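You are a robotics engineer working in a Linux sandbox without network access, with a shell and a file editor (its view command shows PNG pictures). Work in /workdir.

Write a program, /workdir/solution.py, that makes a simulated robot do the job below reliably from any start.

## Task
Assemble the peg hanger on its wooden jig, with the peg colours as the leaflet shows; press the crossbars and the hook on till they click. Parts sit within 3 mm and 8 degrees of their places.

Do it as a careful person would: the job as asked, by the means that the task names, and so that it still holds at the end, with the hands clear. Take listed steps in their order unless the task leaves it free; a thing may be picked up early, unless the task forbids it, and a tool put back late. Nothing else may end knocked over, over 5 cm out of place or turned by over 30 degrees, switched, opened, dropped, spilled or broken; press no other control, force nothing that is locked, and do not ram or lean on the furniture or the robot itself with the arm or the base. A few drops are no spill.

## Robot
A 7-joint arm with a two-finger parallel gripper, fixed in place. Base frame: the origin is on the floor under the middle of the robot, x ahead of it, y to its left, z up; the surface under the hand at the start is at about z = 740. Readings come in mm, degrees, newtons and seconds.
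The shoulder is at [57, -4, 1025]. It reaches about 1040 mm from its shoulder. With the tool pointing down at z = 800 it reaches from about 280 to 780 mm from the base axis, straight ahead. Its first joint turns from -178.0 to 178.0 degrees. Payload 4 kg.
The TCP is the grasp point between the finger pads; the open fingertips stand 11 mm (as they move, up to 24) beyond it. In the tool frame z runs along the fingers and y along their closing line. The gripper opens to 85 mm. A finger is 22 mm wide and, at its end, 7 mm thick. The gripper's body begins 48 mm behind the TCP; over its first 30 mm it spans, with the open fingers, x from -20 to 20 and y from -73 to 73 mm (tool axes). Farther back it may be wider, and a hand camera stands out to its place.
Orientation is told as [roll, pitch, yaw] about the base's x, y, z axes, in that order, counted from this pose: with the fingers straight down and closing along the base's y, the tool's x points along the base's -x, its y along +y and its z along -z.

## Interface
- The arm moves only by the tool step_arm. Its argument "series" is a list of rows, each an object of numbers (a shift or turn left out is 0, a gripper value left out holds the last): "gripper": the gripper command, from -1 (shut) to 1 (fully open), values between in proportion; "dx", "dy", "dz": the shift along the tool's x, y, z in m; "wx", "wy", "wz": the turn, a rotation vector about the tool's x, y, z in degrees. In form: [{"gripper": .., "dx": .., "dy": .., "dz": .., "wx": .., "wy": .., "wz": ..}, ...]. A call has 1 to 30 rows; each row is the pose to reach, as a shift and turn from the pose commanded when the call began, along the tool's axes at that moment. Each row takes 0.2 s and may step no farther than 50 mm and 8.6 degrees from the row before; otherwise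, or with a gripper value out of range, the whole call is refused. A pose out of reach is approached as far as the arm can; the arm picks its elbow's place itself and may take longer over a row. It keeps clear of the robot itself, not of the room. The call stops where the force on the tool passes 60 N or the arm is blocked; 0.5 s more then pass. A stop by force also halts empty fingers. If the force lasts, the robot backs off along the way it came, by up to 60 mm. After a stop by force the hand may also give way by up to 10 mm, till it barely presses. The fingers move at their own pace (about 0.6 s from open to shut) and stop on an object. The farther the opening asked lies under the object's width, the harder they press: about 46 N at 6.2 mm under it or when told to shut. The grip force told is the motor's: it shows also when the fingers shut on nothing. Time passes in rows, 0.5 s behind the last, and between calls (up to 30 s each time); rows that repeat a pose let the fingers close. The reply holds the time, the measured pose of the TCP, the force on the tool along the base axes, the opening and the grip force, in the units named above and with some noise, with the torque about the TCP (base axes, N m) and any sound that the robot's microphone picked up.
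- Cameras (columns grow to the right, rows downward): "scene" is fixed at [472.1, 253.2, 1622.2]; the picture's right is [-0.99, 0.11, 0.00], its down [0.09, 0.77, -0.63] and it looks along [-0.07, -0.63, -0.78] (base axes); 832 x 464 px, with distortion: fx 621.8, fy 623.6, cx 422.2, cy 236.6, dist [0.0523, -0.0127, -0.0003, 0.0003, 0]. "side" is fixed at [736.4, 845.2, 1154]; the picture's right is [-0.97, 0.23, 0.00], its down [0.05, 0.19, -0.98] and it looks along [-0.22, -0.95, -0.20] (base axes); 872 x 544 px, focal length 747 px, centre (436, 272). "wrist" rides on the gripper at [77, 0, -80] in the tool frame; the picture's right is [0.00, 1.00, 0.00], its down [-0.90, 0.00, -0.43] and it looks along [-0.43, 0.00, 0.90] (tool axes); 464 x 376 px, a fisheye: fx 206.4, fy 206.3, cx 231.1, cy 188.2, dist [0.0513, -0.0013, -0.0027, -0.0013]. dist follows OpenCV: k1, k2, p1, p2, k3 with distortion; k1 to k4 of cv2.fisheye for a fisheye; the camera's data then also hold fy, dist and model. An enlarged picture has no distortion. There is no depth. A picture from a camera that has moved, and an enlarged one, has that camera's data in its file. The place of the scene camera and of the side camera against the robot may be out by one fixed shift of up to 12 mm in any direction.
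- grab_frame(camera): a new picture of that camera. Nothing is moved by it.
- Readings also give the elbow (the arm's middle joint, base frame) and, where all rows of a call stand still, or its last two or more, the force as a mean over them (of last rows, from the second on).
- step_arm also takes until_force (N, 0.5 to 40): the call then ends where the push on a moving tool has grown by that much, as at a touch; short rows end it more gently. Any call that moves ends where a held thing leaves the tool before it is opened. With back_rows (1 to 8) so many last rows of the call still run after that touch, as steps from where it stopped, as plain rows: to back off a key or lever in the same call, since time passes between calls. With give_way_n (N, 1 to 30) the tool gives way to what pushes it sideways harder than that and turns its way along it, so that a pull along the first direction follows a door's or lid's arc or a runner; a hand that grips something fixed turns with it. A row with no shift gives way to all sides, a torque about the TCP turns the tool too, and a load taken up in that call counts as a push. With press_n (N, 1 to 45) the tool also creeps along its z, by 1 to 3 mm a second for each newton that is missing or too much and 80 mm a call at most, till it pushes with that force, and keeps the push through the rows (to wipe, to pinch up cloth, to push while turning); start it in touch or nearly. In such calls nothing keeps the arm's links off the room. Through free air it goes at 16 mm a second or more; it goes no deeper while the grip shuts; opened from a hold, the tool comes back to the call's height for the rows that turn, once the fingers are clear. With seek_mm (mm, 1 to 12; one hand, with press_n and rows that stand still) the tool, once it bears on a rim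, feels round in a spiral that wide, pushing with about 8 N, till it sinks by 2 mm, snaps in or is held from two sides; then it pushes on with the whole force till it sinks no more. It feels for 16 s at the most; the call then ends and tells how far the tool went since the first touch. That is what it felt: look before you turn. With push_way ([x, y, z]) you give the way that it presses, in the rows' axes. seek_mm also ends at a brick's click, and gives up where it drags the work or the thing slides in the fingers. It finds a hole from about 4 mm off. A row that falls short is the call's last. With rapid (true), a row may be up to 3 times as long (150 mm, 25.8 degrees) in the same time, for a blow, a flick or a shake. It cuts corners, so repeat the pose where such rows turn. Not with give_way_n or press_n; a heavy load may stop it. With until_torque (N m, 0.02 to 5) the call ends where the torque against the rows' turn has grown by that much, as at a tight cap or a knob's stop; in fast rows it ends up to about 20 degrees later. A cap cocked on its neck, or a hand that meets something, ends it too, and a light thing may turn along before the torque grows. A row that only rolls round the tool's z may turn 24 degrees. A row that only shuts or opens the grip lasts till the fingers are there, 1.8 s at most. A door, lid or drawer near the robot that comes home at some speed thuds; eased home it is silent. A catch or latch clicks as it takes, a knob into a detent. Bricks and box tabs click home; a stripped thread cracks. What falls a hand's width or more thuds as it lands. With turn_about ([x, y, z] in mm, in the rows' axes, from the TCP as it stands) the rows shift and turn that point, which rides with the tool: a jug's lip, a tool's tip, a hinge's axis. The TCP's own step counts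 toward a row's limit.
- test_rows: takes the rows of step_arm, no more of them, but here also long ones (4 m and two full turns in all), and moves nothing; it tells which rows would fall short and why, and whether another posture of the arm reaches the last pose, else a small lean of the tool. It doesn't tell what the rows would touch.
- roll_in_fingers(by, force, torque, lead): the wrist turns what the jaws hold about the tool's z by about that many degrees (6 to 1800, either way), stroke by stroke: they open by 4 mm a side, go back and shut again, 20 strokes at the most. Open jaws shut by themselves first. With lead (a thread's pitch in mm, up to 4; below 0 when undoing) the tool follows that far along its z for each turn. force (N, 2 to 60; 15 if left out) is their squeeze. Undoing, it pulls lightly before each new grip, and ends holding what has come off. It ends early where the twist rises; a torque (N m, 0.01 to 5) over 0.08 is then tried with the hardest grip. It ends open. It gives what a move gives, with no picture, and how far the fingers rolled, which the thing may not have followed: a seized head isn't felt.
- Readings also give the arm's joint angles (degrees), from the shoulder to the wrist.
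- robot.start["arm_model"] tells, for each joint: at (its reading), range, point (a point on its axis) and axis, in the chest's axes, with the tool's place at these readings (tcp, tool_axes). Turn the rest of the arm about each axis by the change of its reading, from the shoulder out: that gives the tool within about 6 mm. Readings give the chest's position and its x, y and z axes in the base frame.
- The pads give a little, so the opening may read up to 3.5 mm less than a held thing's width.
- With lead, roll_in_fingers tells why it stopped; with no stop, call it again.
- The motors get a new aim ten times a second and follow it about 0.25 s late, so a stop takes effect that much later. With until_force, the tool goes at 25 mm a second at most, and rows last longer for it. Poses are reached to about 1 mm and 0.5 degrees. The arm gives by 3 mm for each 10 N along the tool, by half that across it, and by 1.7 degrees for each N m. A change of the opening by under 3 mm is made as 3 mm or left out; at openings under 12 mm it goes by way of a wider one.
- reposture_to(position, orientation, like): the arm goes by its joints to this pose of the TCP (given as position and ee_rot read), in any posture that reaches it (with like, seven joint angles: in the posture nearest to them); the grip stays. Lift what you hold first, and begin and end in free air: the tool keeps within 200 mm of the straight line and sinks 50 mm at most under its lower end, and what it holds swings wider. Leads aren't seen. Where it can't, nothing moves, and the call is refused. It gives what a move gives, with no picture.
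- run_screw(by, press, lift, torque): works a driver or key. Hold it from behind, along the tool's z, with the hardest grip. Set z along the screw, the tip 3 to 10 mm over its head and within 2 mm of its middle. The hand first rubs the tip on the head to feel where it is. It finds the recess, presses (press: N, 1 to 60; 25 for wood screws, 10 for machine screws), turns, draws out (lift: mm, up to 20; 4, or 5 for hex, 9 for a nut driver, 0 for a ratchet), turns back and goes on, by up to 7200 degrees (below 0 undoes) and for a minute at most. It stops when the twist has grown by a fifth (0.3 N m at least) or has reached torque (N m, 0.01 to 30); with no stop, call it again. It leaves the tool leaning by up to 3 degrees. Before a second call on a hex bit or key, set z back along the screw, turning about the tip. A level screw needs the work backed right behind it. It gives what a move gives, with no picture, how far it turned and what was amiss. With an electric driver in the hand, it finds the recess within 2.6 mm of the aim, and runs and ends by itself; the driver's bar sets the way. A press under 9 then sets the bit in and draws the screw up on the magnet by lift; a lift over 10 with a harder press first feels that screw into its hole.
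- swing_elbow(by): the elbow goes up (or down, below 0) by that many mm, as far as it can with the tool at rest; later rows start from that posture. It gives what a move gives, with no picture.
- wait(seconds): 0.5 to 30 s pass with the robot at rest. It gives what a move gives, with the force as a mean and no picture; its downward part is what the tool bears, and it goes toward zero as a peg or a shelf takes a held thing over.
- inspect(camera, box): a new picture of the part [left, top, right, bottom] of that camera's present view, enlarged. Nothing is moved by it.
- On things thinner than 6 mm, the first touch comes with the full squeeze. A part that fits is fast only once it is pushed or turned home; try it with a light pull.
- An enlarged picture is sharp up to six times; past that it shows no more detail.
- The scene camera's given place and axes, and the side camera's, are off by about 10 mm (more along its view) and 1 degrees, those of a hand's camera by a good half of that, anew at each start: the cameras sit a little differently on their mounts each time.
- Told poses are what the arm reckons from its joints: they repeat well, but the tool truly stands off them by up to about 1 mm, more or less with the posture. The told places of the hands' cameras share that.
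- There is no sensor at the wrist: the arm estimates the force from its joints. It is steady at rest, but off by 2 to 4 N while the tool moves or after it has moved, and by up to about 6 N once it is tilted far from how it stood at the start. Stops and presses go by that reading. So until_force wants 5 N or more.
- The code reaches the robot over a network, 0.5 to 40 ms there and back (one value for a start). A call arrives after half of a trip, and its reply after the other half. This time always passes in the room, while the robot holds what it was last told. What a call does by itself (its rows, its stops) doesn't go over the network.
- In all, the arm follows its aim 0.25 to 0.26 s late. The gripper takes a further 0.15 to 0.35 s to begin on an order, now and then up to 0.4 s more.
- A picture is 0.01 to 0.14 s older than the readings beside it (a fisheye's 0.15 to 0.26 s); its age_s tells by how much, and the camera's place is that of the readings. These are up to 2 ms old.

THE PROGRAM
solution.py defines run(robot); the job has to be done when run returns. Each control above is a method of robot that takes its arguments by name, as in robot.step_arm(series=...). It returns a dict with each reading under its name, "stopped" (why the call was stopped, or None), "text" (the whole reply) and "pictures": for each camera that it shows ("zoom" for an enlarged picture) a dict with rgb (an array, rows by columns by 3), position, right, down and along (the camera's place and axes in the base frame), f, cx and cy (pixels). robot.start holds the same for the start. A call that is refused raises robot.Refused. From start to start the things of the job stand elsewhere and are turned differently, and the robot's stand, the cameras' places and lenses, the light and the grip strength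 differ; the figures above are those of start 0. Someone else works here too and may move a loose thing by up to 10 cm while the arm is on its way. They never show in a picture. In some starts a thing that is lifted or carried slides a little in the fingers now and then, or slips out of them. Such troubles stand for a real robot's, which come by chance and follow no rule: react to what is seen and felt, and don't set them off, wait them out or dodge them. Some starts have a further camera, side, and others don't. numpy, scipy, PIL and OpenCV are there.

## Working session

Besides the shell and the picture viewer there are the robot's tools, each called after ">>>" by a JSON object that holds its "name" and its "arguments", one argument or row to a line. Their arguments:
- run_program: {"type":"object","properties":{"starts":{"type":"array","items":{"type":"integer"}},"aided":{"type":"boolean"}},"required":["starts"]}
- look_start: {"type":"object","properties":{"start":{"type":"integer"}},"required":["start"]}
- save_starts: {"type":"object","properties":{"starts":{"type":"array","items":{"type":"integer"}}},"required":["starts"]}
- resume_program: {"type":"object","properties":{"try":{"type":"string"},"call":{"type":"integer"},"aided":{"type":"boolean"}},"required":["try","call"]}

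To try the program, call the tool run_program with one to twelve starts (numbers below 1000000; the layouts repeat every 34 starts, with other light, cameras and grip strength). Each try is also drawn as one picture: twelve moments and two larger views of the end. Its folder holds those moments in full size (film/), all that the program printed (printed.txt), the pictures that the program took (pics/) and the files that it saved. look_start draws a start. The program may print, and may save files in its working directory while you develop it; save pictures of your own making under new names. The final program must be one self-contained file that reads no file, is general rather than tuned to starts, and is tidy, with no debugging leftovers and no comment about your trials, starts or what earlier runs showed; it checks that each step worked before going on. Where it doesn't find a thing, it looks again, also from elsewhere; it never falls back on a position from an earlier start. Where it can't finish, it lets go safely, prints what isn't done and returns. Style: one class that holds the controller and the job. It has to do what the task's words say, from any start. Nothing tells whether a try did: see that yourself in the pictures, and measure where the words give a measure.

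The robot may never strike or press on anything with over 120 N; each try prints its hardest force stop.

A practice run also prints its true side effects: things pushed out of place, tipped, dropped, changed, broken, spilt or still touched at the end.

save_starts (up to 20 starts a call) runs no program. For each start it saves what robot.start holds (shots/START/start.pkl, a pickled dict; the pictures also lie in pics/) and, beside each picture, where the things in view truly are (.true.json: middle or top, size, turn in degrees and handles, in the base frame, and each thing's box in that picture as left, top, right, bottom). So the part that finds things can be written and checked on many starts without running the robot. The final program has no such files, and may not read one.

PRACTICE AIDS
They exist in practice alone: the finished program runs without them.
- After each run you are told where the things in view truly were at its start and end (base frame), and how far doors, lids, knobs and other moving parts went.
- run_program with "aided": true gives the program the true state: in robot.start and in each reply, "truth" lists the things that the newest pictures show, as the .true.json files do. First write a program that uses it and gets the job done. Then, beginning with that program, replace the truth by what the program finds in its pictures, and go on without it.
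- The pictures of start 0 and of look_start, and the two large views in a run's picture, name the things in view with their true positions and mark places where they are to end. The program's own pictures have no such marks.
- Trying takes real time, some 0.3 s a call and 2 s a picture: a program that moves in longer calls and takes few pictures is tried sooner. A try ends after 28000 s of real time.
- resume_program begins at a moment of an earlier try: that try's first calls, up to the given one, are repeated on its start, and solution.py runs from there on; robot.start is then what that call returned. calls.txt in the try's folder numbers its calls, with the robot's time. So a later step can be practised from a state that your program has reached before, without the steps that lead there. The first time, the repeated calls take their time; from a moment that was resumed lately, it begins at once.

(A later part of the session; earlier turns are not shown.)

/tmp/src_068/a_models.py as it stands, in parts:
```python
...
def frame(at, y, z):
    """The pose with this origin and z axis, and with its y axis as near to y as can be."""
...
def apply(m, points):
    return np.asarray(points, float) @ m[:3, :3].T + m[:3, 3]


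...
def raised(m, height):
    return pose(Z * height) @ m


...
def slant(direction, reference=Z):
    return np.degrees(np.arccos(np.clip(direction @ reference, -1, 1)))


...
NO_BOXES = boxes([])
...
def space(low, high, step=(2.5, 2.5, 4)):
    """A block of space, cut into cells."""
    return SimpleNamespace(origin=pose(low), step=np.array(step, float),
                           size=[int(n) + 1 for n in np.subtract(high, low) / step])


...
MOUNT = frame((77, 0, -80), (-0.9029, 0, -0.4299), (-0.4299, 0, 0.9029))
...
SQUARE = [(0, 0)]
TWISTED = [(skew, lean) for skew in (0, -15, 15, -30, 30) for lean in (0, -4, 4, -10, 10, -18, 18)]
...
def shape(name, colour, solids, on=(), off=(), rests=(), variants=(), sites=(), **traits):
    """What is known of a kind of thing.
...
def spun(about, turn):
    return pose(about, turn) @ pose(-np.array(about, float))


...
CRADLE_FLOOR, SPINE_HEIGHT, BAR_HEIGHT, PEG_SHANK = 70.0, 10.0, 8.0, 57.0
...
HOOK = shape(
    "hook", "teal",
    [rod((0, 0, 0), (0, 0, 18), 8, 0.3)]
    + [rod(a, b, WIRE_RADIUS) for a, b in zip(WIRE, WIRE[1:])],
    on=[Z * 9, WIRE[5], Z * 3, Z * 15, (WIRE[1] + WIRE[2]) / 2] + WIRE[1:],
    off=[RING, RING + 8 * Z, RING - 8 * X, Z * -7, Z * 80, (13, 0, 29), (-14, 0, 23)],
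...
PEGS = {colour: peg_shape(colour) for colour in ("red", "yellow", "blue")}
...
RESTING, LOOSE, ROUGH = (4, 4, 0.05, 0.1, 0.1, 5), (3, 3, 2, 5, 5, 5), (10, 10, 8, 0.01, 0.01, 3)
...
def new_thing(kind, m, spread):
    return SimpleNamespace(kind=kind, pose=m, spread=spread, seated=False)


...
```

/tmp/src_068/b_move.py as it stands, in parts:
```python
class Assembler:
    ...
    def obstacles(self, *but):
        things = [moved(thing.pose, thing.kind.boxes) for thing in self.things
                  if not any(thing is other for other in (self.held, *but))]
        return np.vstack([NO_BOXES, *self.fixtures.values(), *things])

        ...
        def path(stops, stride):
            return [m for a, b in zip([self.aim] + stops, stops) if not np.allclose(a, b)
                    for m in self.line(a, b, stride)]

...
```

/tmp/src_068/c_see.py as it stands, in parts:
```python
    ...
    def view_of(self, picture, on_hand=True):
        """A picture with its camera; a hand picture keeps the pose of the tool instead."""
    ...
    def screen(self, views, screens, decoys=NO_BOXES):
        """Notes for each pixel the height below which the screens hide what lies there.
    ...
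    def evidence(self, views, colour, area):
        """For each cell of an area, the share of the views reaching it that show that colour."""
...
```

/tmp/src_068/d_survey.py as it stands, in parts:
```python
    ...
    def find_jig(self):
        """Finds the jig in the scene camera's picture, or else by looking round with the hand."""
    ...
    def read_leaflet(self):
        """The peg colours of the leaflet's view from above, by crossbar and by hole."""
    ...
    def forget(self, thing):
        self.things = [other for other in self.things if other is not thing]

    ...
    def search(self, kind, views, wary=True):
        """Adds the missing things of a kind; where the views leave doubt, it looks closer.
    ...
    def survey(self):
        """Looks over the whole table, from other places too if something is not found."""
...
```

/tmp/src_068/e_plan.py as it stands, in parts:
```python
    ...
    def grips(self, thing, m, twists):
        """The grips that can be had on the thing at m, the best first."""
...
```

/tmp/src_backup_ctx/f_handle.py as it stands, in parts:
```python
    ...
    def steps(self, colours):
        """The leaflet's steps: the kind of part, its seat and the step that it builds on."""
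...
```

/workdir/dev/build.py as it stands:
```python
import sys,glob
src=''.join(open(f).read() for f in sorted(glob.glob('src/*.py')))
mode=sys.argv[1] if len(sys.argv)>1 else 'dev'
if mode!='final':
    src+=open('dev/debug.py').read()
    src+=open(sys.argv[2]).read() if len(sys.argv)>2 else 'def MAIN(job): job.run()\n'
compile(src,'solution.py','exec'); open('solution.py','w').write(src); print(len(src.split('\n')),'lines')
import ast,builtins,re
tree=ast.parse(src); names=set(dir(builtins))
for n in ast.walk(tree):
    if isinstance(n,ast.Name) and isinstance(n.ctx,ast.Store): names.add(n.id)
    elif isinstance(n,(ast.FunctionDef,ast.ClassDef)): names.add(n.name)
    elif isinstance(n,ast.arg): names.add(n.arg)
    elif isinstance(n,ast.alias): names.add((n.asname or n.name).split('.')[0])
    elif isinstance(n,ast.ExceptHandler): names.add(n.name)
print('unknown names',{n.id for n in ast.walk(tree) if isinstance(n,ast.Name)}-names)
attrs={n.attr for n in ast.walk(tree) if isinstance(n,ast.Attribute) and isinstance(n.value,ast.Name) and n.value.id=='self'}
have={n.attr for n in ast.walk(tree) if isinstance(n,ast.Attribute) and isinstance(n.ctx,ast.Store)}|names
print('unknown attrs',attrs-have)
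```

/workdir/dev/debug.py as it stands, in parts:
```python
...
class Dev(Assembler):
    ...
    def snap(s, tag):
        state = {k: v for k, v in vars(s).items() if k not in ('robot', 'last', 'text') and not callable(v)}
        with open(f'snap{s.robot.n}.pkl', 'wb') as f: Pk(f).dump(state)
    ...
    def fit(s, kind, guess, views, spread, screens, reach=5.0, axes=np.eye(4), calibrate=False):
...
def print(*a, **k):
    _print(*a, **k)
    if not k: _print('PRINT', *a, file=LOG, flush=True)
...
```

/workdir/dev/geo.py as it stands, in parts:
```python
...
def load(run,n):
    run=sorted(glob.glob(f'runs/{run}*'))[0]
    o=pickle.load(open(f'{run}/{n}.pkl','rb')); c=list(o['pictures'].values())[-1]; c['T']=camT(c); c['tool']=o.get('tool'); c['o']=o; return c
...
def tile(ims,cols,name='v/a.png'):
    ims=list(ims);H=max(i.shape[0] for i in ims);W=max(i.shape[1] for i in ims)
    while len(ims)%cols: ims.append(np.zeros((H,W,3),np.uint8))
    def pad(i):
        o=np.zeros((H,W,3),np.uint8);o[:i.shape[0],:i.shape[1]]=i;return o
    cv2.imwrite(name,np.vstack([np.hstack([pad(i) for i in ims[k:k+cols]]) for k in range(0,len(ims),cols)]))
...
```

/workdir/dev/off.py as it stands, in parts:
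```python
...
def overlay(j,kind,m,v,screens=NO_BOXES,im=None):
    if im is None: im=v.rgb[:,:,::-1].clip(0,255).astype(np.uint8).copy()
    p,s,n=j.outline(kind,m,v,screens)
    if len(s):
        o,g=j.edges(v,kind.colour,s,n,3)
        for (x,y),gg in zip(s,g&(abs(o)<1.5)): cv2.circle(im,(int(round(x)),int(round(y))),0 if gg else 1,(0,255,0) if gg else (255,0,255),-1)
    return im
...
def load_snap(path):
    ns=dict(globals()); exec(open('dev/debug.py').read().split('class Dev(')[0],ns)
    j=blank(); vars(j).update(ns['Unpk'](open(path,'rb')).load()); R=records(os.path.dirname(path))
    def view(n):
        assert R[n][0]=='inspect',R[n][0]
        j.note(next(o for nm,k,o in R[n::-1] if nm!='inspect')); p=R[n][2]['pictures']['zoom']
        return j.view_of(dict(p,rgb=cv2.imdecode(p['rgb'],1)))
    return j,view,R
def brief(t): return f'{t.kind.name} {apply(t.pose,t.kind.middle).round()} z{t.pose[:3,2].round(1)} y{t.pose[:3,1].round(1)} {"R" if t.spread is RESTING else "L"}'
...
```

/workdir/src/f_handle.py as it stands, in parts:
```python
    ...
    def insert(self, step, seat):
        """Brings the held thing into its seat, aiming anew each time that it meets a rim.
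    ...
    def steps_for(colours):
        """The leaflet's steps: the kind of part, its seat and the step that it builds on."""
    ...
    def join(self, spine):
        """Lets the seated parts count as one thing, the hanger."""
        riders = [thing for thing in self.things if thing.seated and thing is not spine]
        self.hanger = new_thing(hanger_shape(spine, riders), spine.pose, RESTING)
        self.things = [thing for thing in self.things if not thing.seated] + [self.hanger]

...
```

View /workdir/v/a.png

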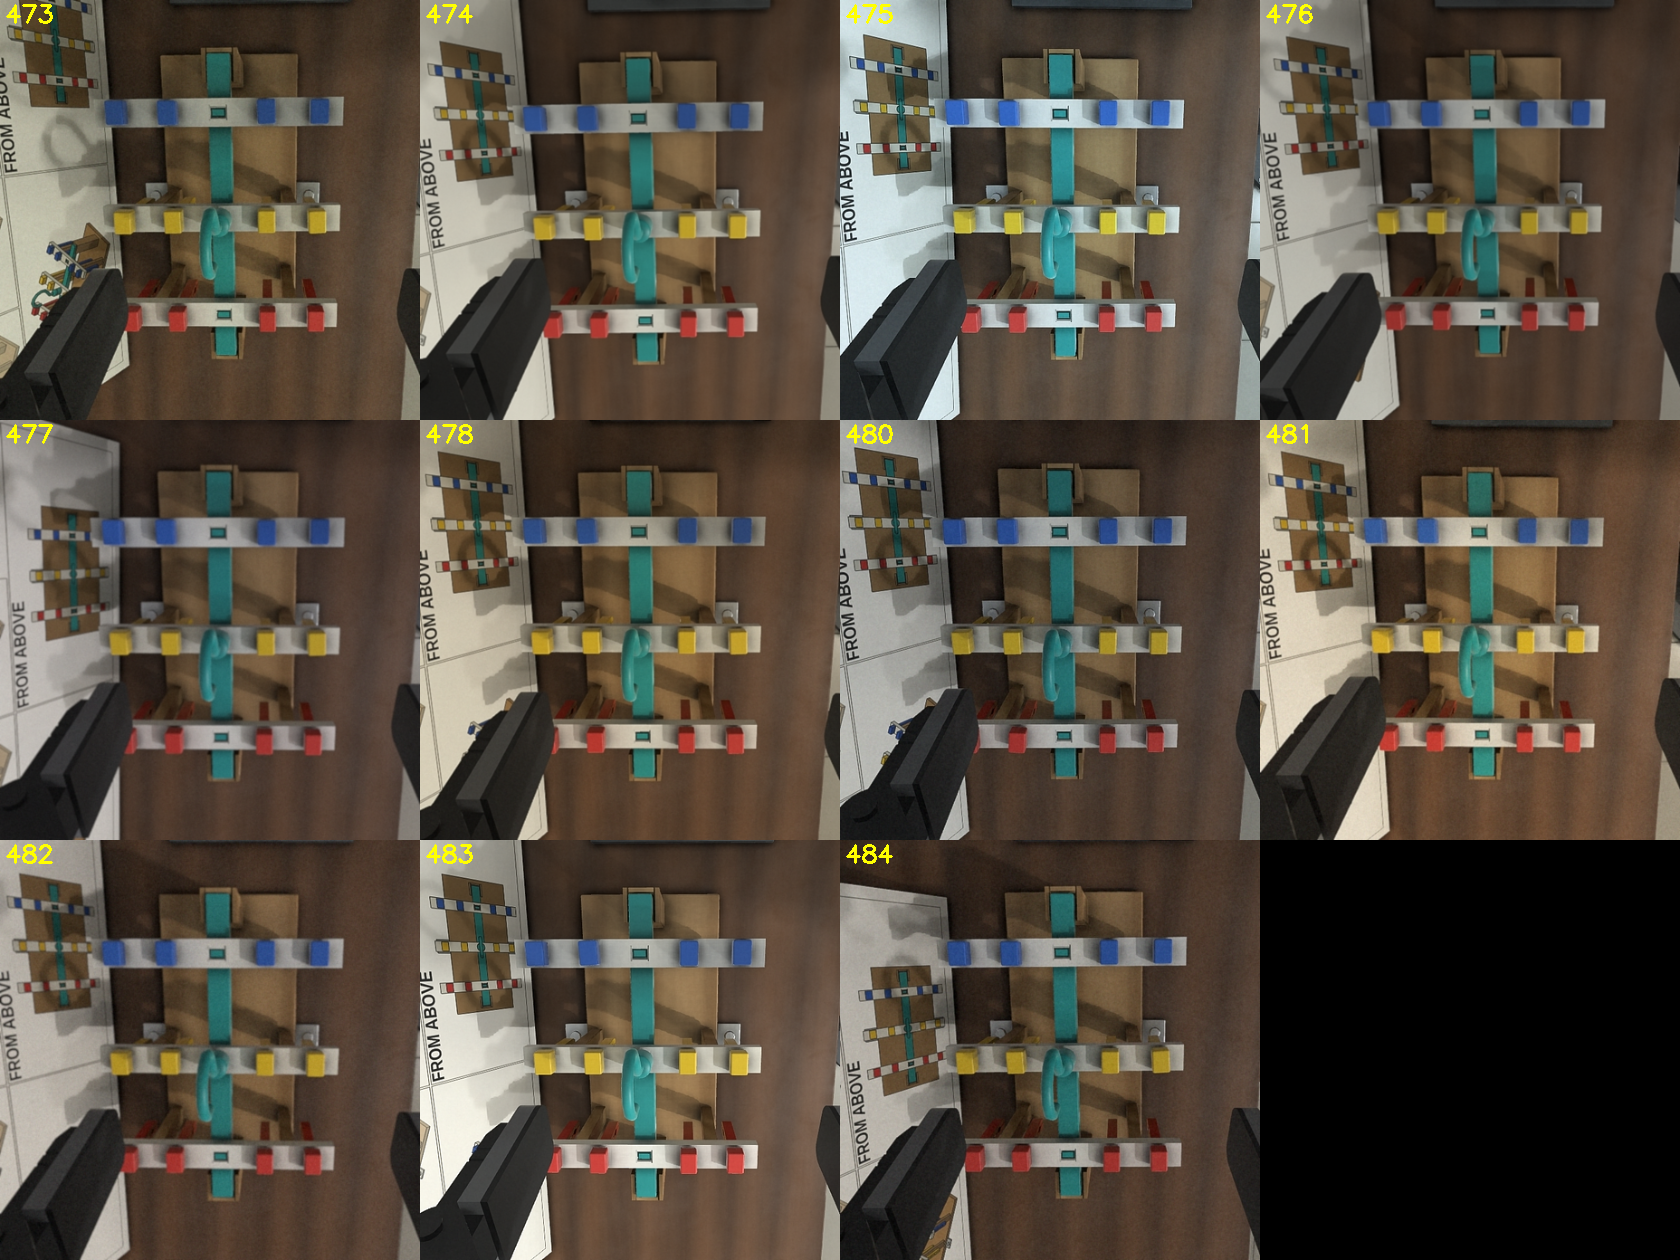

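```bash
cd /workdir && cat > /tmp/tl.py <<'EOF'
import sys,glob,json,os,numpy as np
d=glob.glob(f'runs/{sys.argv[1]}*')[0]
calls=[l.split() for l in open(d+'/calls.txt')]
ins=[(int(c[0]),float(c[1])) for c in calls if c[3]=='inspect']
fs=sorted(glob.glob(d+'/pics/*_zoom.json'),key=lambda f:int(os.path.basename(f).split('_')[0]))
print(len(ins),len(fs))
lo,hi=float(sys.argv[2]),float(sys.argv[3])
o=np.array([537.,-361.,740]) if len(sys.argv)<5 else np.array(eval(sys.argv[4]))
R=np.array([[.707,.707,0],[-.707,.707,0],[0,0,1]])
out=[]
for (n,t),f in zip(ins,fs):
    if lo<=t<=hi:
        p=json.load(open(f)); q=R@(np.array(p['position'])-o)
        out.append(f"{os.path.basename(f).split('_')[0]}@{t:.0f}({q[0]:.0f},{q[1]:.0f},{q[2]:.0f})")
print(' '.join(out))
EOF
python /tmp/tl.py 072_start479 1000 2000
```

```text
728 728
588@1003(101,40,310) 590@1005(281,40,309) 592@1007(192,202,289) 594@1016(-181,9,310) 596@1019(-0,8,310) 599@1021(-90,167,290) 602@1046(290,132,181) 615@1082(114,70,219) 626@1108(-114,-0,245) 639@1146(-140,-40,179) 647@1162(-70,30,345) 651@1171(0,20,345) 653@1176(70,30,344) 655@1180(329,62,330) 657@1183(357,-96,329) 659@1185(200,-69,329) 661@1187(130,70,329) 663@1189(-41,-70,329) 665@1191(-110,70,329) 667@1194(-201,-119,328) 669@1196(-311,-139,329) 671@1198(-299,61,329) 673@1204(252,-85,176) 682@1220(-70,31,345) 684@1225(-1,21,344) 686@1230(69,30,344) 688@1235(330,60,329) 690@1237(357,-96,329) 692@1239(199,-69,329) 694@1241(130,71,329) 696@1243(-41,-69,329) 698@1245(-110,71,329) 700@1248(-201,-118,329) 702@1250(-311,-139,329) 704@1252(-299,60,330) 706@1258(247,-89,176) 712@1272(-116,0,199) 713@1272(-116,0,199) 721@1282(-118,-1,243) 723@1284(-70,30,344) 725@1288(-1,20,345) 727@1293(69,30,344) 729@1298(330,60,329) 731@1300(356,-97,329) 733@1303(200,-69,330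) 735@1305(129,70,328) 737@1307(-41,-70,330) 739@1309(-111,71,329) 741@1312(-201,-119,330) 743@1314(-311,-139,330) 745@1316(-300,60,330) 747@1322(-219,102,310) 749@1324(-39,102,310) 751@1326(-128,221,290) 753@1331(-179,-5,308) 755@1333(1,-4,309) 757@1335(-89,156,289) 760@1352(-52,133,228) 765@1360(-52,132,199) 774@1388(-195,-27,310) 776@1390(-14,-28,309) 778@1392(-105,-27,290) 780@1395(-200,-27,309) 782@1398(-20,-27,309) 784@1400(-110,-27,289) 792@1422(-70,29,344) 795@1427(-0,20,344) 797@1432(69,30,344) 799@1437(330,61,329) 801@1440(358,-97,329) 803@1442(200,-69,329) 805@1444(129,70,329) 807@1446(-40,-70,329) 809@1448(-111,70,330) 811@1450(-201,-120,329) 813@1452(-311,-139,329) 815@1454(-299,61,330) 817@1467(163,42,309) 819@1469(342,42,309) 821@1471(253,202,289) 823@1479(-194,-7,308) 825@1481(-15,-7,309) 827@1483(-104,153,289) 829@1493(375,95,300) 831@1495(400,-64,300) 833@1497(244,-34,299) 835@1499(175,106,299) 837@1502(5,-35,299) 840@1504(-65,106,299) 842@1506(-155,-85,298) 844@1508(-265,-104,299) 846@1510(-255,96,299) 848@1517(-22,44,310) 850@1519(157,44,310) 852@1521(67,203,290) 854@1528(-194,-8,309) 856@1531(-14,-8,309) 858@1533(-104,153,290) 860@1540(162,42,309) 862@1543(342,42,310) 864@1545(252,202,290) 867@1582(-71,31,344) 870@1587(-0,21,345) 872@1592(70,30,344) 874@1597(330,61,330) 876@1599(357,-96,330) 878@1601(199,-70,330) 880@1603(130,70,330) 882@1606(-40,-69,329) 884@1608(-110,70,330) 886@1610(-201,-120,329) 888@1612(-311,-140,329) 890@1614(-300,61,330) 892@1624(-194,-7,309) 894@1626(-14,-7,309) 896@1628(-105,153,290) 898@1635(162,43,309) 900@1638(343,43,309) 902@1640(252,203,289) 904@1644(375,95,299) 906@1646(400,-63,299) 908@1649(245,-34,299) 910@1651(175,106,299) 912@1653(4,-34,298) 914@1655(-65,106,299) 916@1658(-156,-85,299) 918@1659(-266,-104,300) 920@1662(-255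,96,299) 922@1668(-22,44,310) 924@1670(157,44,309) 927@1672(67,204,290) 929@1679(-194,-8,309) 931@1682(-15,-8,309) 933@1684(-104,153,290) 935@1691(162,42,309) 937@1694(342,43,309) 939@1696(251,202,289) 942@1733(-69,30,344) 944@1737(-1,20,344) 946@1742(70,30,344) 948@1748(330,59,329) 950@1750(357,-97,330) 952@1752(199,-69,329) 954@1754(129,70,329) 956@1756(-40,-69,329) 958@1758(-110,71,329) 961@1761(-201,-120,329) 963@1763(-311,-139,329) 965@1765(-300,61,329) 967@1775(-194,-8,309) 969@1778(-14,-8,309) 971@1780(-104,153,289) 973@1787(163,43,308) 975@1790(343,42,309) 977@1792(252,202,289) 979@1796(374,95,299) 981@1799(399,-64,300) 983@1801(245,-34,299) 985@1803(175,106,300) 987@1805(4,-34,300) 989@1807(-65,106,300) 991@1810(-155,-85,300) 993@1812(-266,-104,300) 995@1814(-255,96,299) 997@1820(-22,44,308) 999@1822(158,44,309) 1001@1825(68,205,290) 1003@1832(-195,-8,309) 1005@1834(-14,-8,309) 1007@1836(-104,152,290) 1009@1843(162,43,310) 1011@1845(341,43,309) 1013@1848(252,202,290) 1017@1885(-70,30,345) 1019@1890(-1,20,344) 1021@1894(69,30,345) 1023@1900(329,61,329) 1025@1902(357,-96,329) 1027@1904(200,-70,330) 1029@1906(130,70,330) 1031@1908(-40,-70,329) 1033@1910(-110,70,330) 1035@1913(-200,-120,329) 1037@1915(-310,-139,329) 1039@1917(-299,60,329) 1041@1929(163,42,310) 1043@1931(342,42,310) 1045@1933(252,202,290) 1047@1943(-195,-7,309) 1049@1945(-15,-8,310) 1051@1948(-104,153,290) 1053@1954(374,95,299) 1055@1956(400,-63,300) 1057@1958(244,-35,299) 1059@1960(174,105,299) 1061@1963(5,-35,300) 1063@1965(-64,106,300) 1065@1967(-155,-85,300) 1067@1969(-266,-104,300) 1069@1971(-255,95,299) 1071@1977(-21,44,309) 1074@1980(158,44,310) 1076@1982(69,203,289) 1078@1988(-204,-1,310) 1080@1991(-23,-0,310) 1082@1993(-113,159,289) 1084@2000(162,43,309)
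```

```bash
cd /workdir && cat > /tmp/show.py <<'EOF'
import sys,glob,cv2
sys.path.insert(0,'dev'); from geo import tile
d=glob.glob(f'runs/{sys.argv[1]}*')[0]; cols=int(sys.argv[2]); ims=[]
for n in sys.argv[3:]:
    im=cv2.imread(f'{d}/pics/{int(n):03d}_zoom.png'); h,w=im.shape[:2]; W=1600//cols
    s=W/max(h,w); im=cv2.resize(im,None,fx=s,fy=s); cv2.putText(im,n,(5,22),0,0.8,(0,255,255),2); ims.append(im)
tile(ims,cols)
EOF
python /tmp/show.py 072_start479 4 647 651 673 682 706 712 721 723 725 727 792 795
```

```text
(no output)
```

View /workdir/v/a.png

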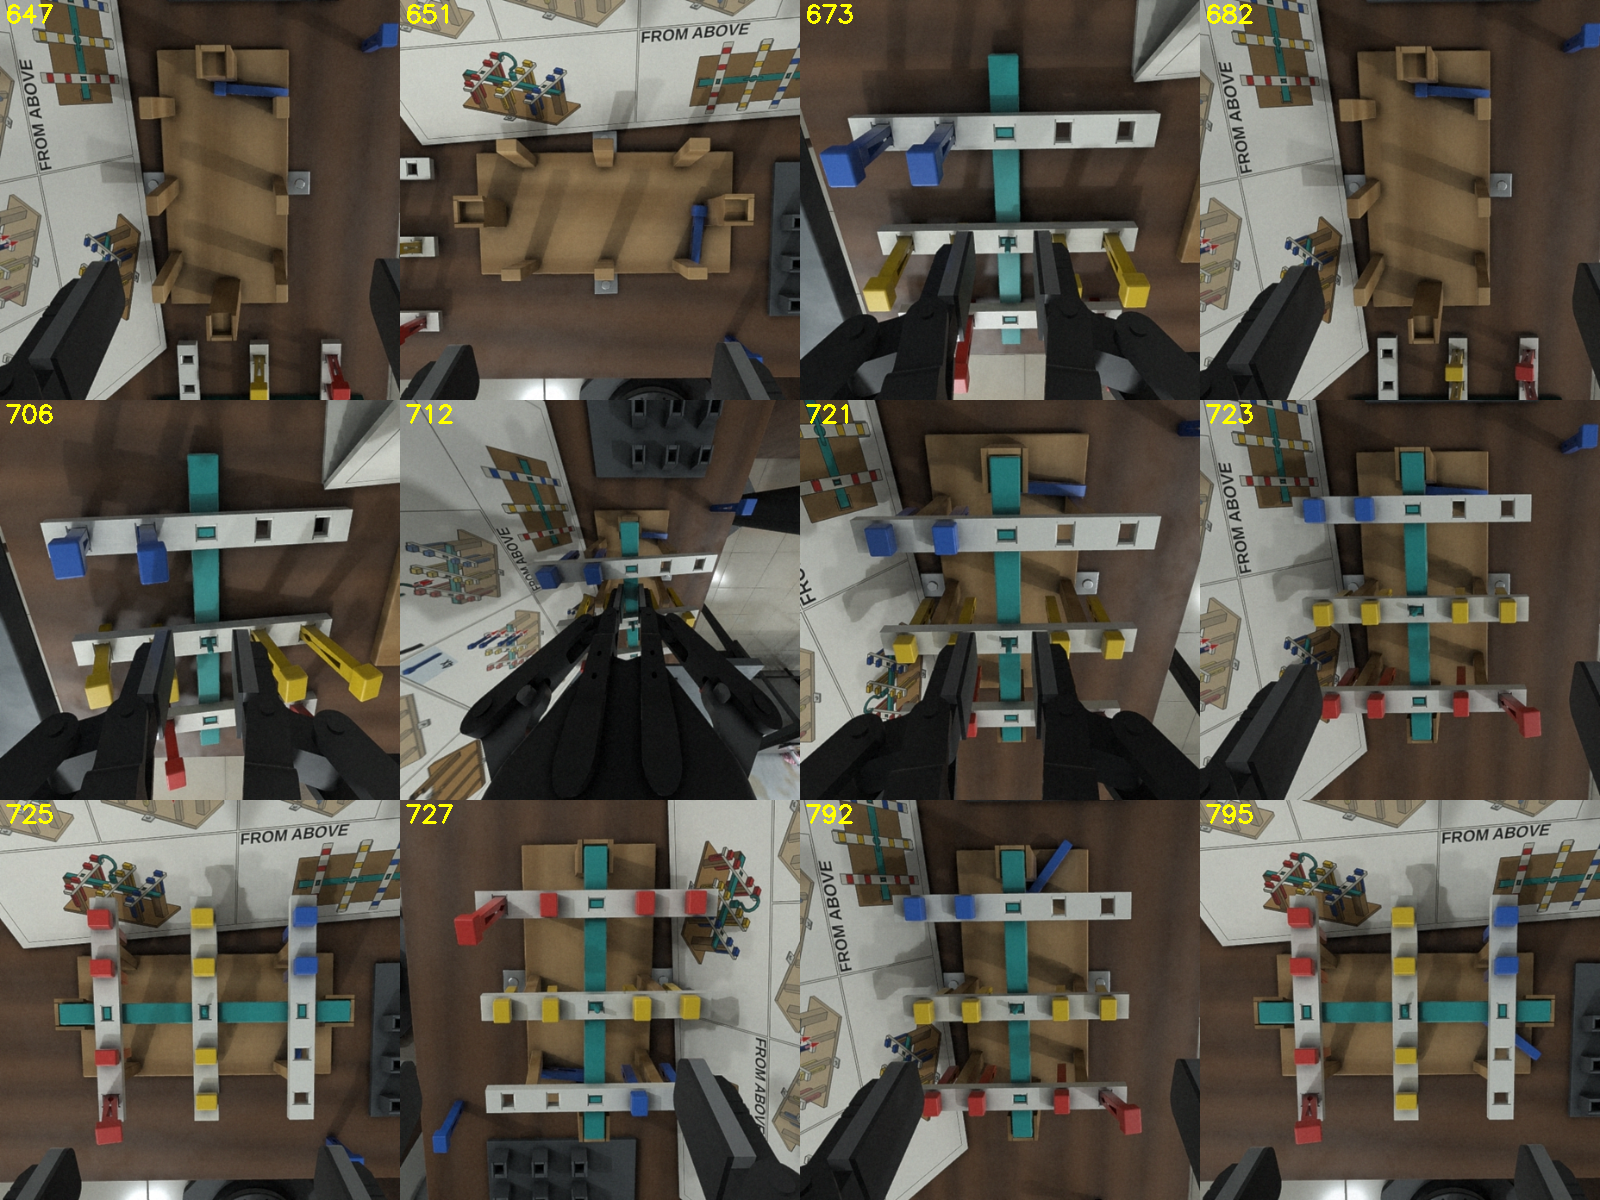

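```bash
cd /workdir && cat dev/resume.py dev/m_surv.py; cat dev/debug.py; ls dev; grep -nE " 14(1|2)[0-9]\.[0-9] s" runs/072_start479/calls.txt; grep -nE " 12(7|8)[0-9]\.[0-9] s" runs/072_start479/calls.txt
```

```text
"""python dev/resume.py SNAPFILE MAIN.py : dev build with that snapshot embedded as SNAP"""
import sys,base64,zlib,subprocess
blob=base64.b64encode(zlib.compress(open(sys.argv[1],'rb').read())).decode()
open('/tmp/main.py','w').write(f'SNAP = "{blob}"\n'+open(sys.argv[2]).read())
subprocess.run([sys.executable,'dev/build.py','dev','/tmp/main.py'])
def MAIN(job):
    global SETBACKS
    SETBACKS=10
    restore(job,SNAP); carry_on(job,survey=True)


# ================================================================ development only
import sys, pickle, time, os, traceback
np.set_printoptions(suppress=True, linewidth=200, precision=2, formatter={'float_kind': lambda v: f'{v:.1f}'.replace('.0', '').replace('-0 ', '0 '), 'int_kind': str})
class Rec:
    def __init__(s, r):
        s.r, s.start, s.Refused, s.f, s.n, s.np = r, r.start, r.Refused, open('rec.pkl', 'wb'), 0, 0
        if 'wrist' not in r.start.get('pictures', {}): s.start = dict(r.start, pictures=r.grab_frame(camera='wrist')['pictures'])
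        s.save('start', {}, s.start)
    def save(s, name, kw, o):
        o = dict(o)
        if 'pictures' in o: o['pictures'] = {k: dict(p, rgb=cv2.imencode('.png', p['rgb'])[1]) for k, p in o['pictures'].items()}
        pickle.dump((name, kw, o), s.f); s.f.flush()
    def __getattr__(s, name):
        def call(**kw):
            o = getattr(s.r, name)(**kw); s.n += 1; s.save(name, kw, o); return o
        return call
def fmt(m): return f'{np.round(m[:3,3],1)}{np.round(turn_of(m),1)}'
def tfmt(m): return f'{np.round(m[:3,3],1)} psi {angle(Y,m[:3,1],Z):.0f} lean {slant(m[:3,2],-Z):.0f}'
NAMED = {'RESTING': RESTING, 'LOOSE': LOOSE, **{k.name: k for k in [JIG, RACK, LEAFLET] + [p[0] for p in PARTS.values()]}}
class Pk(pickle.Pickler):
    def persistent_id(s, o): return next((n for n, v in NAMED.items() if v is o), None)
class Unpk(pickle.Unpickler):
    def persistent_load(s, n): return NAMED[n]
def restore(job, blob):
    import base64, io, zlib
    vars(job).update(Unpk(io.BytesIO(zlib.decompress(base64.b64decode(blob)))).load()); job.note(job.robot.start)
def carry_on(job, survey=False):
    """runs the rest of the job from a restored state"""
    steps = job.steps or job.all_steps
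    if survey: job.steps = steps; return job.run()
    job.steps = []; job.find_jig = lambda: None; job.read_leaflet = lambda: None; job.steps_for = lambda c: steps
    def first(): del job.survey
    job.survey = first; job.run()
class Dev(Assembler):
    nfit = 0; save_fits = True
    def log(s, *a): print(f'#{s.robot.n}', *a, file=LOG, flush=True)
    def drive(s, poses, opening=None, **o):
        r = super().drive(poses, opening, **o); t = s.text
        extra = [l for l in t.split('\n') if l.split(':')[0] not in ('clock','position','ee_rot','wrist_force','wrist_torque','opening','finger_force','joint angles','elbow','chest position','chest axes','mean force',"joints allow a turn about the tool's z of")]
        s.log(f' step{len(poses)}', ('' if opening is None else f'g{opening:.0f}') + ('uf' if o else ''), tfmt(s.tool), 'err', np.round(s.tool[:3,3]-poses[-1][:3,3],1), round(norm(turn_of(inv(s.tool)@poses[-1])),1), 'F', np.round(s.last['wrist_force']).astype(int), 'op', s.opening, (r or '')[:45], extra or '')
        return r
    def pick(s, thing, plan):
        s.log('PICK', thing.kind.name, fmt(thing.pose), 'site', plan.site.at.round(), 'w', plan.site.width, 'side', plan.side, 'tilt', plan.tilt, plan.skew, plan.lean, 'cost', round(plan.cost), '->', fmt(getattr(plan, 'target', np.eye(4)))); super().pick(thing, plan)
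    def insert(s, step, seat):
        s.log('INSERT', step.kind.name); t = super().insert(step, seat); s.log('  in at', fmt(inv(t) @ s.tool @ s.grip)); return t
    def snap(s, tag):
        state = {k: v for k, v in vars(s).items() if k not in ('robot', 'last', 'text') and not callable(v)}
        with open(f'snap{s.robot.n}.pkl', 'wb') as f: Pk(f).dump(state)
    def assemble(s):
        try: return super().assemble()
        except Exception: print(' < '.join(f'{f.name}:{f.lineno}' for f in traceback.extract_tb(sys.exc_info()[2])[::-1])); raise
    def do(s, step):
        step.tries -= 1; s.snap('do'); step.tries += 1; super().do(step)
    def press_home(s, *a): s.log('PRESS_HOME'); super().press_home(*a)
    def straighten(s, *a): s.log('STRAIGHTEN', np.round(s.joints)); super().straighten(*a)
    def put_back(s, *a): s.log('PUT_BACK'); super().put_back(*a)
    def join(s, *a): s.log('JOIN'); super().join(*a)
    def shove(s, thing, a, b, p):
        s.log('SHOVE', thing.kind.name, 'rake' if s.held else 'fingers', middle_of(thing).round(), thing.pose[:3,2].round(1), tfmt(a), (b-a)[:3,3].round(), '->', p.round()); t = super().shove(thing, a, b, p); s.log('  SHOVED to', middle_of(t).round(), t.pose[:3,2].round(1)); return t
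    def move_aside(s, *a, **k): s.snap("aside"); super().move_aside(*a, **k)
    def review(s, *a): s.log('REVIEW'); s.snap('review'); super().review(*a)
    def set_down(s, *a): s.log('SET_DOWN'); super().set_down(*a)
    def survey(s, *a):
        s.log('SURVEY'); super().survey(*a)
        if not os.path.exists('world.pkl'): pickle.dump((s.table, s.leaflet, s.rack, s.fixtures, [(t.kind.name, t.pose) for t in s.things], s.origin, s.mount, s.shoulder), open('world.pkl', 'wb'))
        for t in s.things:
            if not t.seated and ('peg' not in t.kind.name or abs(t.pose[2,2]) < 0.99): s.log('  found', t.kind.name, fmt(t.pose))
    def note(s, reply):
        s.text = reply['text']; s.last = reply; return super().note(reply)
    def fit(s, kind, guess, views, spread, screens, reach=5.0, axes=np.eye(4), calibrate=False):
        m, sup = super().fit(kind, guess, views, spread, screens, reach, axes, calibrate)
        s.nfit += 1
        if spread is SLID: return m, sup
        if len(views) == 1:
            v = views[0]
            with open('fits.pkl', 'ab') as f: pickle.dump((s.nfit, kind.name, guess, dict(vars(v), maps={}, rgb=cv2.imencode('.png', (v.rgb / s.balance).round().astype(np.uint8))[1]), s.balance, spread, screens, reach, axes, s.mount), f)
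        s.log(f' fit{s.nfit} {kind.name} v{len(views)} sup {sup:.2f}', fmt(inv(axes) @ m), 'd', np.round(apply(inv(axes) @ m, kind.middle) - apply(inv(axes) @ guess, kind.middle), 1), np.round(turn_of(inv(axes) @ m @ inv(guess) @ axes), 1))
        if s.save_fits and len(views) <= 2:
            v = views[-1]; im = v.rgb[:, :, ::-1].clip(0, 255).astype(np.uint8).copy(); p, sp, n = s.outline(kind, m, v, screens)
            if len(sp):
                o, g = s.edges(v, kind.colour, sp, n, 3)
                for (x, y), gg in zip(sp, g & (abs(o) < 1.5)): cv2.circle(im, (int(round(x)), int(round(y))), 0 if gg else 1, (0, 255, 0) if gg else (255, 0, 255), -1)
            cv2.imwrite(f'{OUT}fit{s.nfit}.jpg', im)
        return m, sup
OUT = ''
_print = print
def print(*a, **k):
    _print(*a, **k)
    if not k: _print('PRINT', *a, file=LOG, flush=True)
def run(robot):
    global LOG
    LOG = open('log.txt', 'w'); job = Dev(Rec(robot)); t = time.process_time()
    try: MAIN(job)
    except Exception: print(' < '.join(f'{f.name}:{f.lineno}' for f in traceback.extract_tb(sys.exc_info()[2])[:1:-1]), repr(sys.exc_info()[1]))
    print('calls', job.robot.n, 'cpu', round(time.process_time() - t), 'clock', job.last['clock'])
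base.py
build.py
cal0.py
cal1.py
cal2.py
debug.py
ed.py
ev.py
ev.sh
gauges.py
geo.py
he0.npy
lookup.py
m_bars.py
m_carry.py
m_drops.py
m_full.py
m_hanger.py
m_hook.py
m_on.py
m_scatter.py
m_seek.py
m_surv.py
m_survey.py
m_until.py
meas.py
meas2.py
mksnap.py
mont.py
off.py
resume.py
sheet.py
show.py
snap210_272.pkl
t_27.py
t_drop.py
t_find.py
t_fit.py
t_held.py
t_held2.py
t_held3.py
t_holes.py
t_hook.py
t_hookhold.py
t_ik.py
t_layouts.py
t_leaf.py
t_one.py
t_ortho.py
t_ov.py
t_parts.py
t_plan.py
t_rake.py
t_refit.py
t_review.py
t_rims.py
t_scene.py
t_see.py
why.py
730:730 1411.2 s step_arm
731:731 1415.2 s step_arm
732:732 1416.1 s step_arm
733:733 1417.7 s step_arm
734:734 1419.8 s step_arm
735:735 1422.4 s step_arm
736:736 1422.5 s inspect
737:737 1427.1 s step_arm
738:738 1427.1 s inspect
657:657 1271.4 s step_arm
658:658 1271.5 s inspect
659:659 1271.5 s inspect
660:660 1272.7 s step_arm
661:661 1275.0 s step_arm
662:662 1277.2 s step_arm
663:663 1277.9 s step_arm
664:664 1279.5 s step_arm
665:665 1281.6 s step_arm
666:666 1281.6 s inspect
667:667 1283.5 s step_arm
668:668 1283.5 s inspect
669:669 1288.1 s step_arm
670:670 1288.2 s inspect
```

```bash
cd /workdir && cat > dev/m_first.py <<'EOF'
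def MAIN(job):
    job.find_jig(); job.survey(); job.steps = job.steps_for(job.read_leaflet()); job.snap('x')
EOF
python dev/build.py dev dev/m_first.py
```

```text
1966 lines
unknown names set()
unknown attrs set()
```

>>> {"name": "run_program", "arguments": {
  "starts": [479]
}}

```text
start 479: the program ran to its end; ended at 68 s after 39 calls; force stops 0; side effects: none; picture: runs/073_start479/film.png
truly, at the start (base frame, mm): hanger spine middle [809.0, -162.0, 754.0], turned 124.0 degrees; red peg middle [343.0, -484.0, 779.0], turned -135.0 degrees; red peg middle [343.0, -428.0, 779.0], turned -135.0 degrees; red peg middle [315.0, -569.0, 779.0], turned -135.0 degrees; red peg middle [315.0, -513.0, 779.0], turned -135.0 degrees; yellow peg middle [258.0, -513.0, 779.0], turned -135.0 degrees; yellow peg middle [400.0, -484.0, 779.0], turned -135.0 degrees; yellow peg middle [315.0, -456.0, 779.0], turned -135.0 degrees; yellow peg middle [343.0, -541.0, 779.0], turned -135.0 degrees; blue peg middle [371.0, -513.0, 779.0], turned -135.0 degrees; blue peg middle [286.0, -484.0, 779.0], turned -135.0 degrees; blue peg middle [371.0, -456.0, 779.0], turned -135.0 degrees; blue peg middle [286.0, -541.0, 779.0], turned -135.0 degrees; white crossbar middle [616.0, -201.0, 744.0], turned 37.0 degrees; white crossbar middle [690.0, -185.0, 744.0], turned -138.0 degrees; white crossbar middle [778.0, -218.0, 744.0], turned -135.0 degrees
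truly, at the end (base frame, mm): hanger spine middle [809.0, -162.0, 754.0], turned 124.0 degrees; red peg middle [343.0, -484.0, 779.0], turned -135.0 degrees; red peg middle [343.0, -428.0, 779.0], turned -135.0 degrees; red peg middle [315.0, -569.0, 779.0], turned -135.0 degrees; red peg middle [315.0, -513.0, 779.0], turned -135.0 degrees; yellow peg middle [258.0, -513.0, 779.0], turned -135.0 degrees; yellow peg middle [400.0, -484.0, 779.0], turned -135.0 degrees; yellow peg middle [315.0, -456.0, 779.0], turned -135.0 degrees; yellow peg middle [343.0, -541.0, 779.0], turned -135.0 degrees; blue peg middle [371.0, -513.0, 779.0], turned -135.0 degrees; blue peg middle [286.0, -484.0, 779.0], turned -135.0 degrees; blue peg middle [371.0, -456.0, 779.0], turned -135.0 degrees; blue peg middle [286.0, -541.0, 779.0], turned -135.0 degrees; white crossbar middle [616.0, -201.0, 744.0], turned 37.0 degrees; white crossbar middle [690.0, -185.0, 744.0], turned -138.0 degrees; white crossbar middle [778.0, -218.0, 744.0], turned -135.0 degrees
calls 39 cpu 10 clock 68.1
```

```bash
cd /workdir && cat > /tmp/b.py <<'EOF'
exec(open('dev/off.py').read())
ns=dict(globals()); exec(open('dev/debug.py').read().split('class Dev(')[0],ns)
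j,view,R=load_snap('runs/073_start479/snap39.pkl')
def pv(n,opening=85,run='072_start479'):
    f=f'runs/{run}/pics/{n:03d}_zoom'; p=json.load(open(f+'.json')); p['rgb']=cv2.imread(f+'.png')[:,:,::-1].copy()
    cam=inv(j.origin)@frame(p['position'],p['down'],p['along']); j.tool=cam@inv(MOUNT); j.opening=opening
    return j.view_of(p)
hook=[t for t in j.things if t.kind is HOOK]
j.things=[]
for s in j.steps[:-3]:
    s.thing=new_thing(s.kind,s.seat,RESTING); s.thing.seated=True; s.tries=1; j.things.append(s.thing)
def save(path):
    with open(path,'wb') as f: ns['Pk'](f).dump({k:v for k,v in vars(j).items() if k not in ('robot',) and not callable(v)})
EOF
cat > /tmp/b1.py <<'EOF'
exec(open('/tmp/b.py').read())
print([ (s.kind.name,s.seat[:2,3]) for s in j.steps])
for nums in ((723,725,727),(792,795,797)):
    V=[pv(n) for n in nums]
    for s in j.steps[4:8]:
        t=s.thing; m,sup=j.fit(t.kind,t.pose,V,LOOSE,j.obstacles(t),3); e=(apply(m,t.kind.on)-apply(t.pose,t.kind.on))*(1,1,.6)
        print(nums[0],s.seat[:2,3],round(sup,2),norm(e,axis=1).mean().round(1))
s=j.steps[7]; j.forget(s.thing); s.thing=None
V=[pv(n) for n in list(range(799,816,2))]
C=[pv(n) for n in (817,819,821)]
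j.close_ups=lambda p:(print('close',p),C)[1]
j.search(PEGS['red'],V); t=j.things[-1]; print(brief(t),t.seated)
tile([overlay(j,t.kind,t.pose,v,j.obstacles(t)) for v in C+[pv(n) for n in (792,795,797)]],3)
print(len(j.grips(t,t.pose,SQUARE)),len(j.grips(t,t.pose,TWISTED)))
EOF
python /tmp/b1.py
```

```text
[('spine', array([0, 0])), ('crossbar', array([75, 0])), ('crossbar', array([0, 0])), ('crossbar', array([-75, 0])), ('red peg', array([75, -68])), ('red peg', array([75, -33])), ('red peg', array([75, 33])), ('red peg', array([75, 68])), ('yellow peg', array([0, -68])), ('yellow peg', array([0, -33])), ('yellow peg', array([0, 33])), ('yellow peg', array([0, 68])), ('blue peg', array([-75, -68])), ('blue peg', array([-75, -33])), ('blue peg', array([-75, 33])), ('blue peg', array([-75, 68])), ('hook', array([0, 0]))]
723 [75 -68] 0.85 0.8
723 [75 -33] 0.77 0.4
723 [75 33] 0.84 1.4
723 [75 68] 0.21 2.0
792 [75 -68] 0.78 0.7
792 [75 -33] 0.79 0.7
792 [75 33] 0.82 1.4
792 [75 68] 0.17 1.9
blue peg [-75 -33 64] z[0 0 1] y[0 1 0] R True
20 714
```

View /workdir/v/a.png

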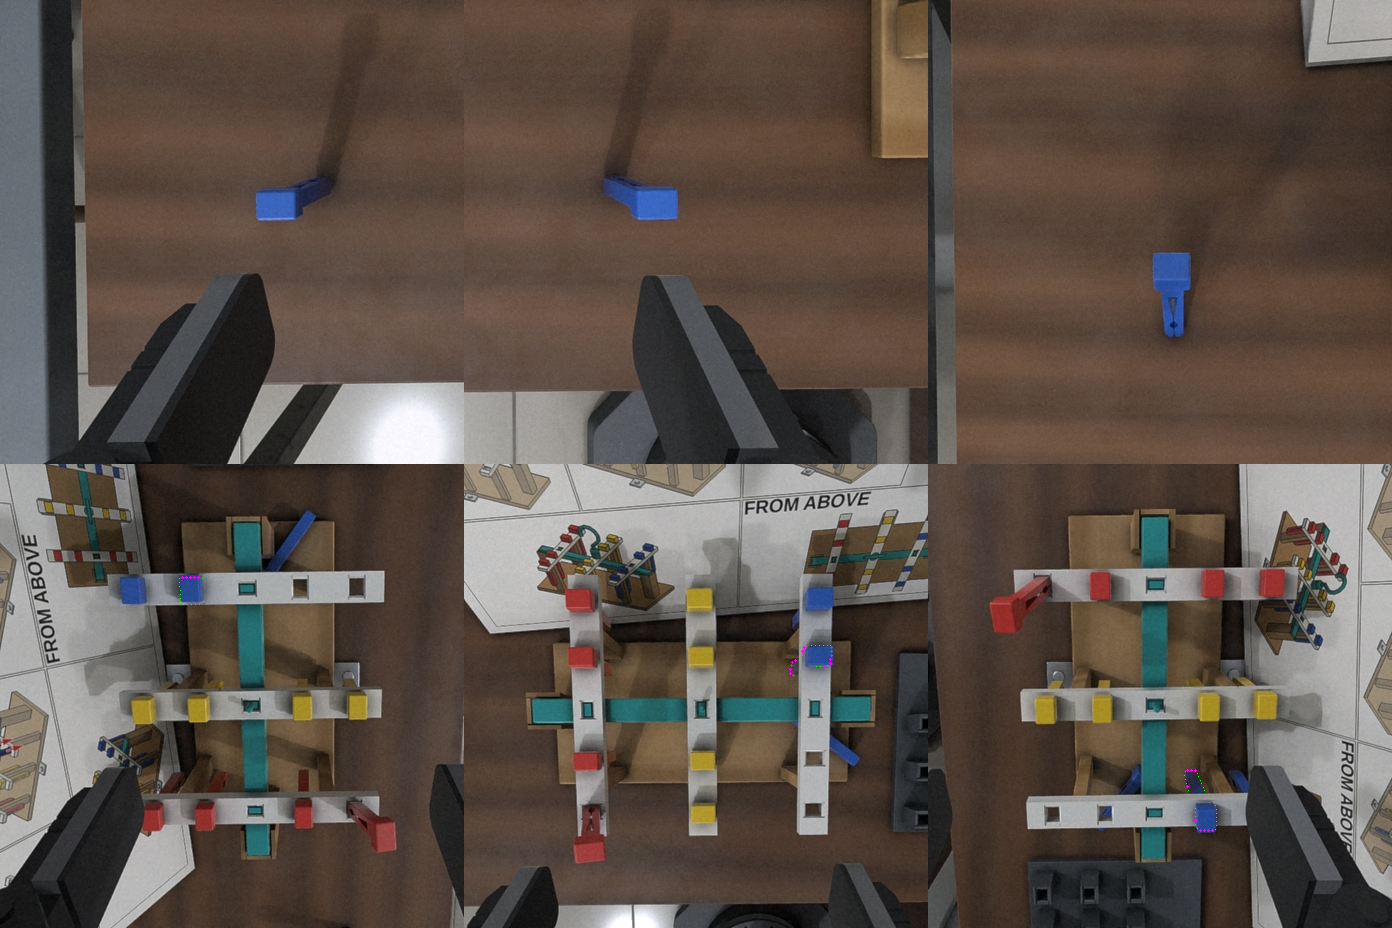

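```bash
cd /workdir && python - <<'EOF'
import glob,re,collections
S=collections.defaultdict(list)
for d in sorted(glob.glob('runs/0[5-7]*')):
    try: L=open(d+'/log.txt').read().split('\n'); P=open(d+'/printed.txt').read()
    except: continue
    if 'is assembled' not in P: continue
    k=max(i for i,l in enumerate(L) if 'REVIEW' in l)
    for l in L[k:]:
        m=re.search(r'(\w+) peg v3 sup ([\d.]+)',l)
        if m: S[m[1]].append((float(m[2]),d[5:],l[l.find('['):][:90]))
for c,v in S.items():
    v.sort(); print(c,len(v)); [print('   ',x) for x in v[:5]]; print('   pct',[v[int(len(v)*q)][0] for q in (.02,.05,.2,.5)])
EOF
```

```text
red 244
    (0.58, '061_start444', '[75.1 -32.5 31.5][1.5 -0.5 -1.1] d [-0.3 -0.4 0.5] [1.5 -0.5 -1.1]')
    (0.62, '060_start423', '[74.3 -69.8 31][-1.6 -0.7 -1.3] d [-1.1 -0.8 -0] [-1.6 -0.7 -1.3]')
    (0.64, '061_start437', '[74.6 -32.6 31.3][0.8 0.4 -1.3] d [-0.2 -0.1 0.3] [0.8 0.4 -1.3]')
    (0.64, '061_start443', '[74.2 -66.5 33.6][1.4 0 0.9] d [-0.8 0.7 2.6] [1.4 0 0.9]')
    (0.67, '059_start419', '[74.9 -67.4 32.5][0.3 0.1 -0] d [-0 0.4 1.5] [0.3 0.1 -0]')
   pct [0.67, 0.71, 0.75, 0.81]
yellow 244
    (0.55, '059_start417', '[-0.6 69.3 32.2][1.5 -0.2 0.5] d [-0.7 0.5 1.2] [1.5 -0.2 0.5]')
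    (0.55, '061_start437', '[0.1 -68.2 31.8][0.3 -0.1 1.2] d [0 -0.4 0.8] [0.3 -0.1 1.2]')
    (0.56, '061_start444', '[0.1 -67.6 31.6][0.9 -0.3 0.8] d [-0.1 -0.1 0.5] [0.9 -0.3 0.8]')
    (0.6, '061_start443', '[-0.4 67.8 32.6][1.3 0 -0.8] d [-0.4 -0.9 1.6] [1.3 0 -0.8]')
    (0.62, '068_start451', '[0 -68.5 31.6][-0.2 -0.3 0] d [-0.1 -0.4 0.6] [-0.2 -0.3 0]')
   pct [0.62, 0.66, 0.73, 0.81]
blue 244
    (0.59, '068_start451', '[-75 -33.6 31.3][-0.3 -0.3 2.2] d [-0.1 -0.4 0.3] [-0.3 -0.3 2.2]')
    (0.62, '061_start444', '[-75.4 -68.7 31.4][-0.2 -0 1.6] d [-0.4 -0.6 0.4] [-0.2 -0 1.6]')
    (0.64, '060_start423', '[-75.6 -33.1 33][-0.2 0.9 0.8] d [-0.1 0 2] [-0.2 0.9 0.8]')
    (0.64, '064_start404', '[-74.8 -33.9 32.1][-0.6 0.1 1] d [0.2 -0.5 1.1] [-0.6 0.1 1]')
    (0.65, '061_start441', '[-75.1 -68.2 31.8][0.1 -0.1 0] d [-0.2 -0.3 0.8] [0.1 -0.1 0]')
   pct [0.65, 0.69, 0.77, 0.83]
```

```bash
cd /workdir && cat > /tmp/b2.py <<'EOF'
exec(open('/tmp/b.py').read())
for nums in ((723,725,727),(792,795,797),(867,870,872),(942,944,946)):
    V=[pv(n) for n in nums]; j.screen(V,NO_BOXES); print(nums)
    ev=[];fi=[];t0=time.time()
    for s in j.steps[4:16]:
        low=s.seat[:3,3]+(-12,-12,66+12)
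        ev.append(j.evidence(V,s.kind.colour,space(low,low+(24,24,36))).max())
    t1=time.time()
    for s in j.steps[4:16]:
        hole=apply(s.seat,Z*(PEG_SHANK-4))
        G=[spun(hole,turn)@raised(s.seat,h) for h in (14,30,46) for turn in (0*X,12*X,-12*X,12*Y,-12*Y)]
        m,sup=max((j.fit(s.kind,g,V,LOOSE,j.obstacles(s.thing),6) for g in G),key=lambda r:r[1])
        fi.append(f'{sup:.2f}/{m[2,3]-s.seat[2,3]:.0f}/{slant(m[:3,2]):.0f}')
    print(' '.join(f'{e:.2f}' for e in ev),round(t1-t0,1)); print(' '.join(fi),round(time.time()-t1,1))
EOF
python /tmp/b2.py; cat dev/m_hanger.py
```

```text
(723, 725, 727)
1.00 1.00 1.00 1.00 1.00 1.00 1.00 1.00 1.00 1.00 0.34 0.02 0.1
0.54/6/8 0.47/12/6 0.53/12/2 0.90/48/18 0.65/4/1 0.56/5/1 0.50/7/2 0.47/7/2 0.59/11/8 0.56/10/2 0.00/14/0 0.00/14/0 8.8
(792, 795, 797)
1.00 1.00 1.00 1.00 1.00 1.00 1.00 1.00 1.00 1.00 0.41 0.01 0.1
0.51/6/6 0.56/11/5 0.52/12/6 0.87/48/18 0.51/4/2 0.45/5/1 0.49/8/2 0.45/8/2 0.48/11/6 0.47/8/2 0.09/31/14 0.00/14/0 9.0
(867, 870, 872)
1.00 1.00 1.00 1.00 1.00 1.00 1.00 1.00 1.00 1.00 0.35 0.02 0.1
0.53/6/6 0.51/12/6 0.49/12/6 0.88/48/18 0.56/4/1 0.68/5/1 0.53/10/1 0.47/7/1 0.58/11/6 0.59/8/3 0.09/47/18 0.00/14/0 8.8
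(942, 944, 946)
1.00 1.00 1.00 1.00 1.00 1.00 1.00 1.00 1.00 1.00 0.46 0.03 0.1
0.48/5/8 0.74/3/1 0.52/5/5 0.89/48/18 0.66/4/1 0.68/5/1 0.62/12/12 0.44/14/8 0.52/10/5 0.47/9/8 0.12/46/16 0.00/14/0 9.2
def MAIN(job):
    restore(job,SNAP); job.hanger=None; job.random=np.random.default_rng(0); job.failed_grips=[]; steps=job.all_steps
    for st in steps[4:4+NPEG]: job.do(st)
    job.join(steps[0].thing); job.move_aside(job.hanger,[(steps[0].seat,0)])
    job.review(steps); print([bool(s.thing) for s in steps])
```

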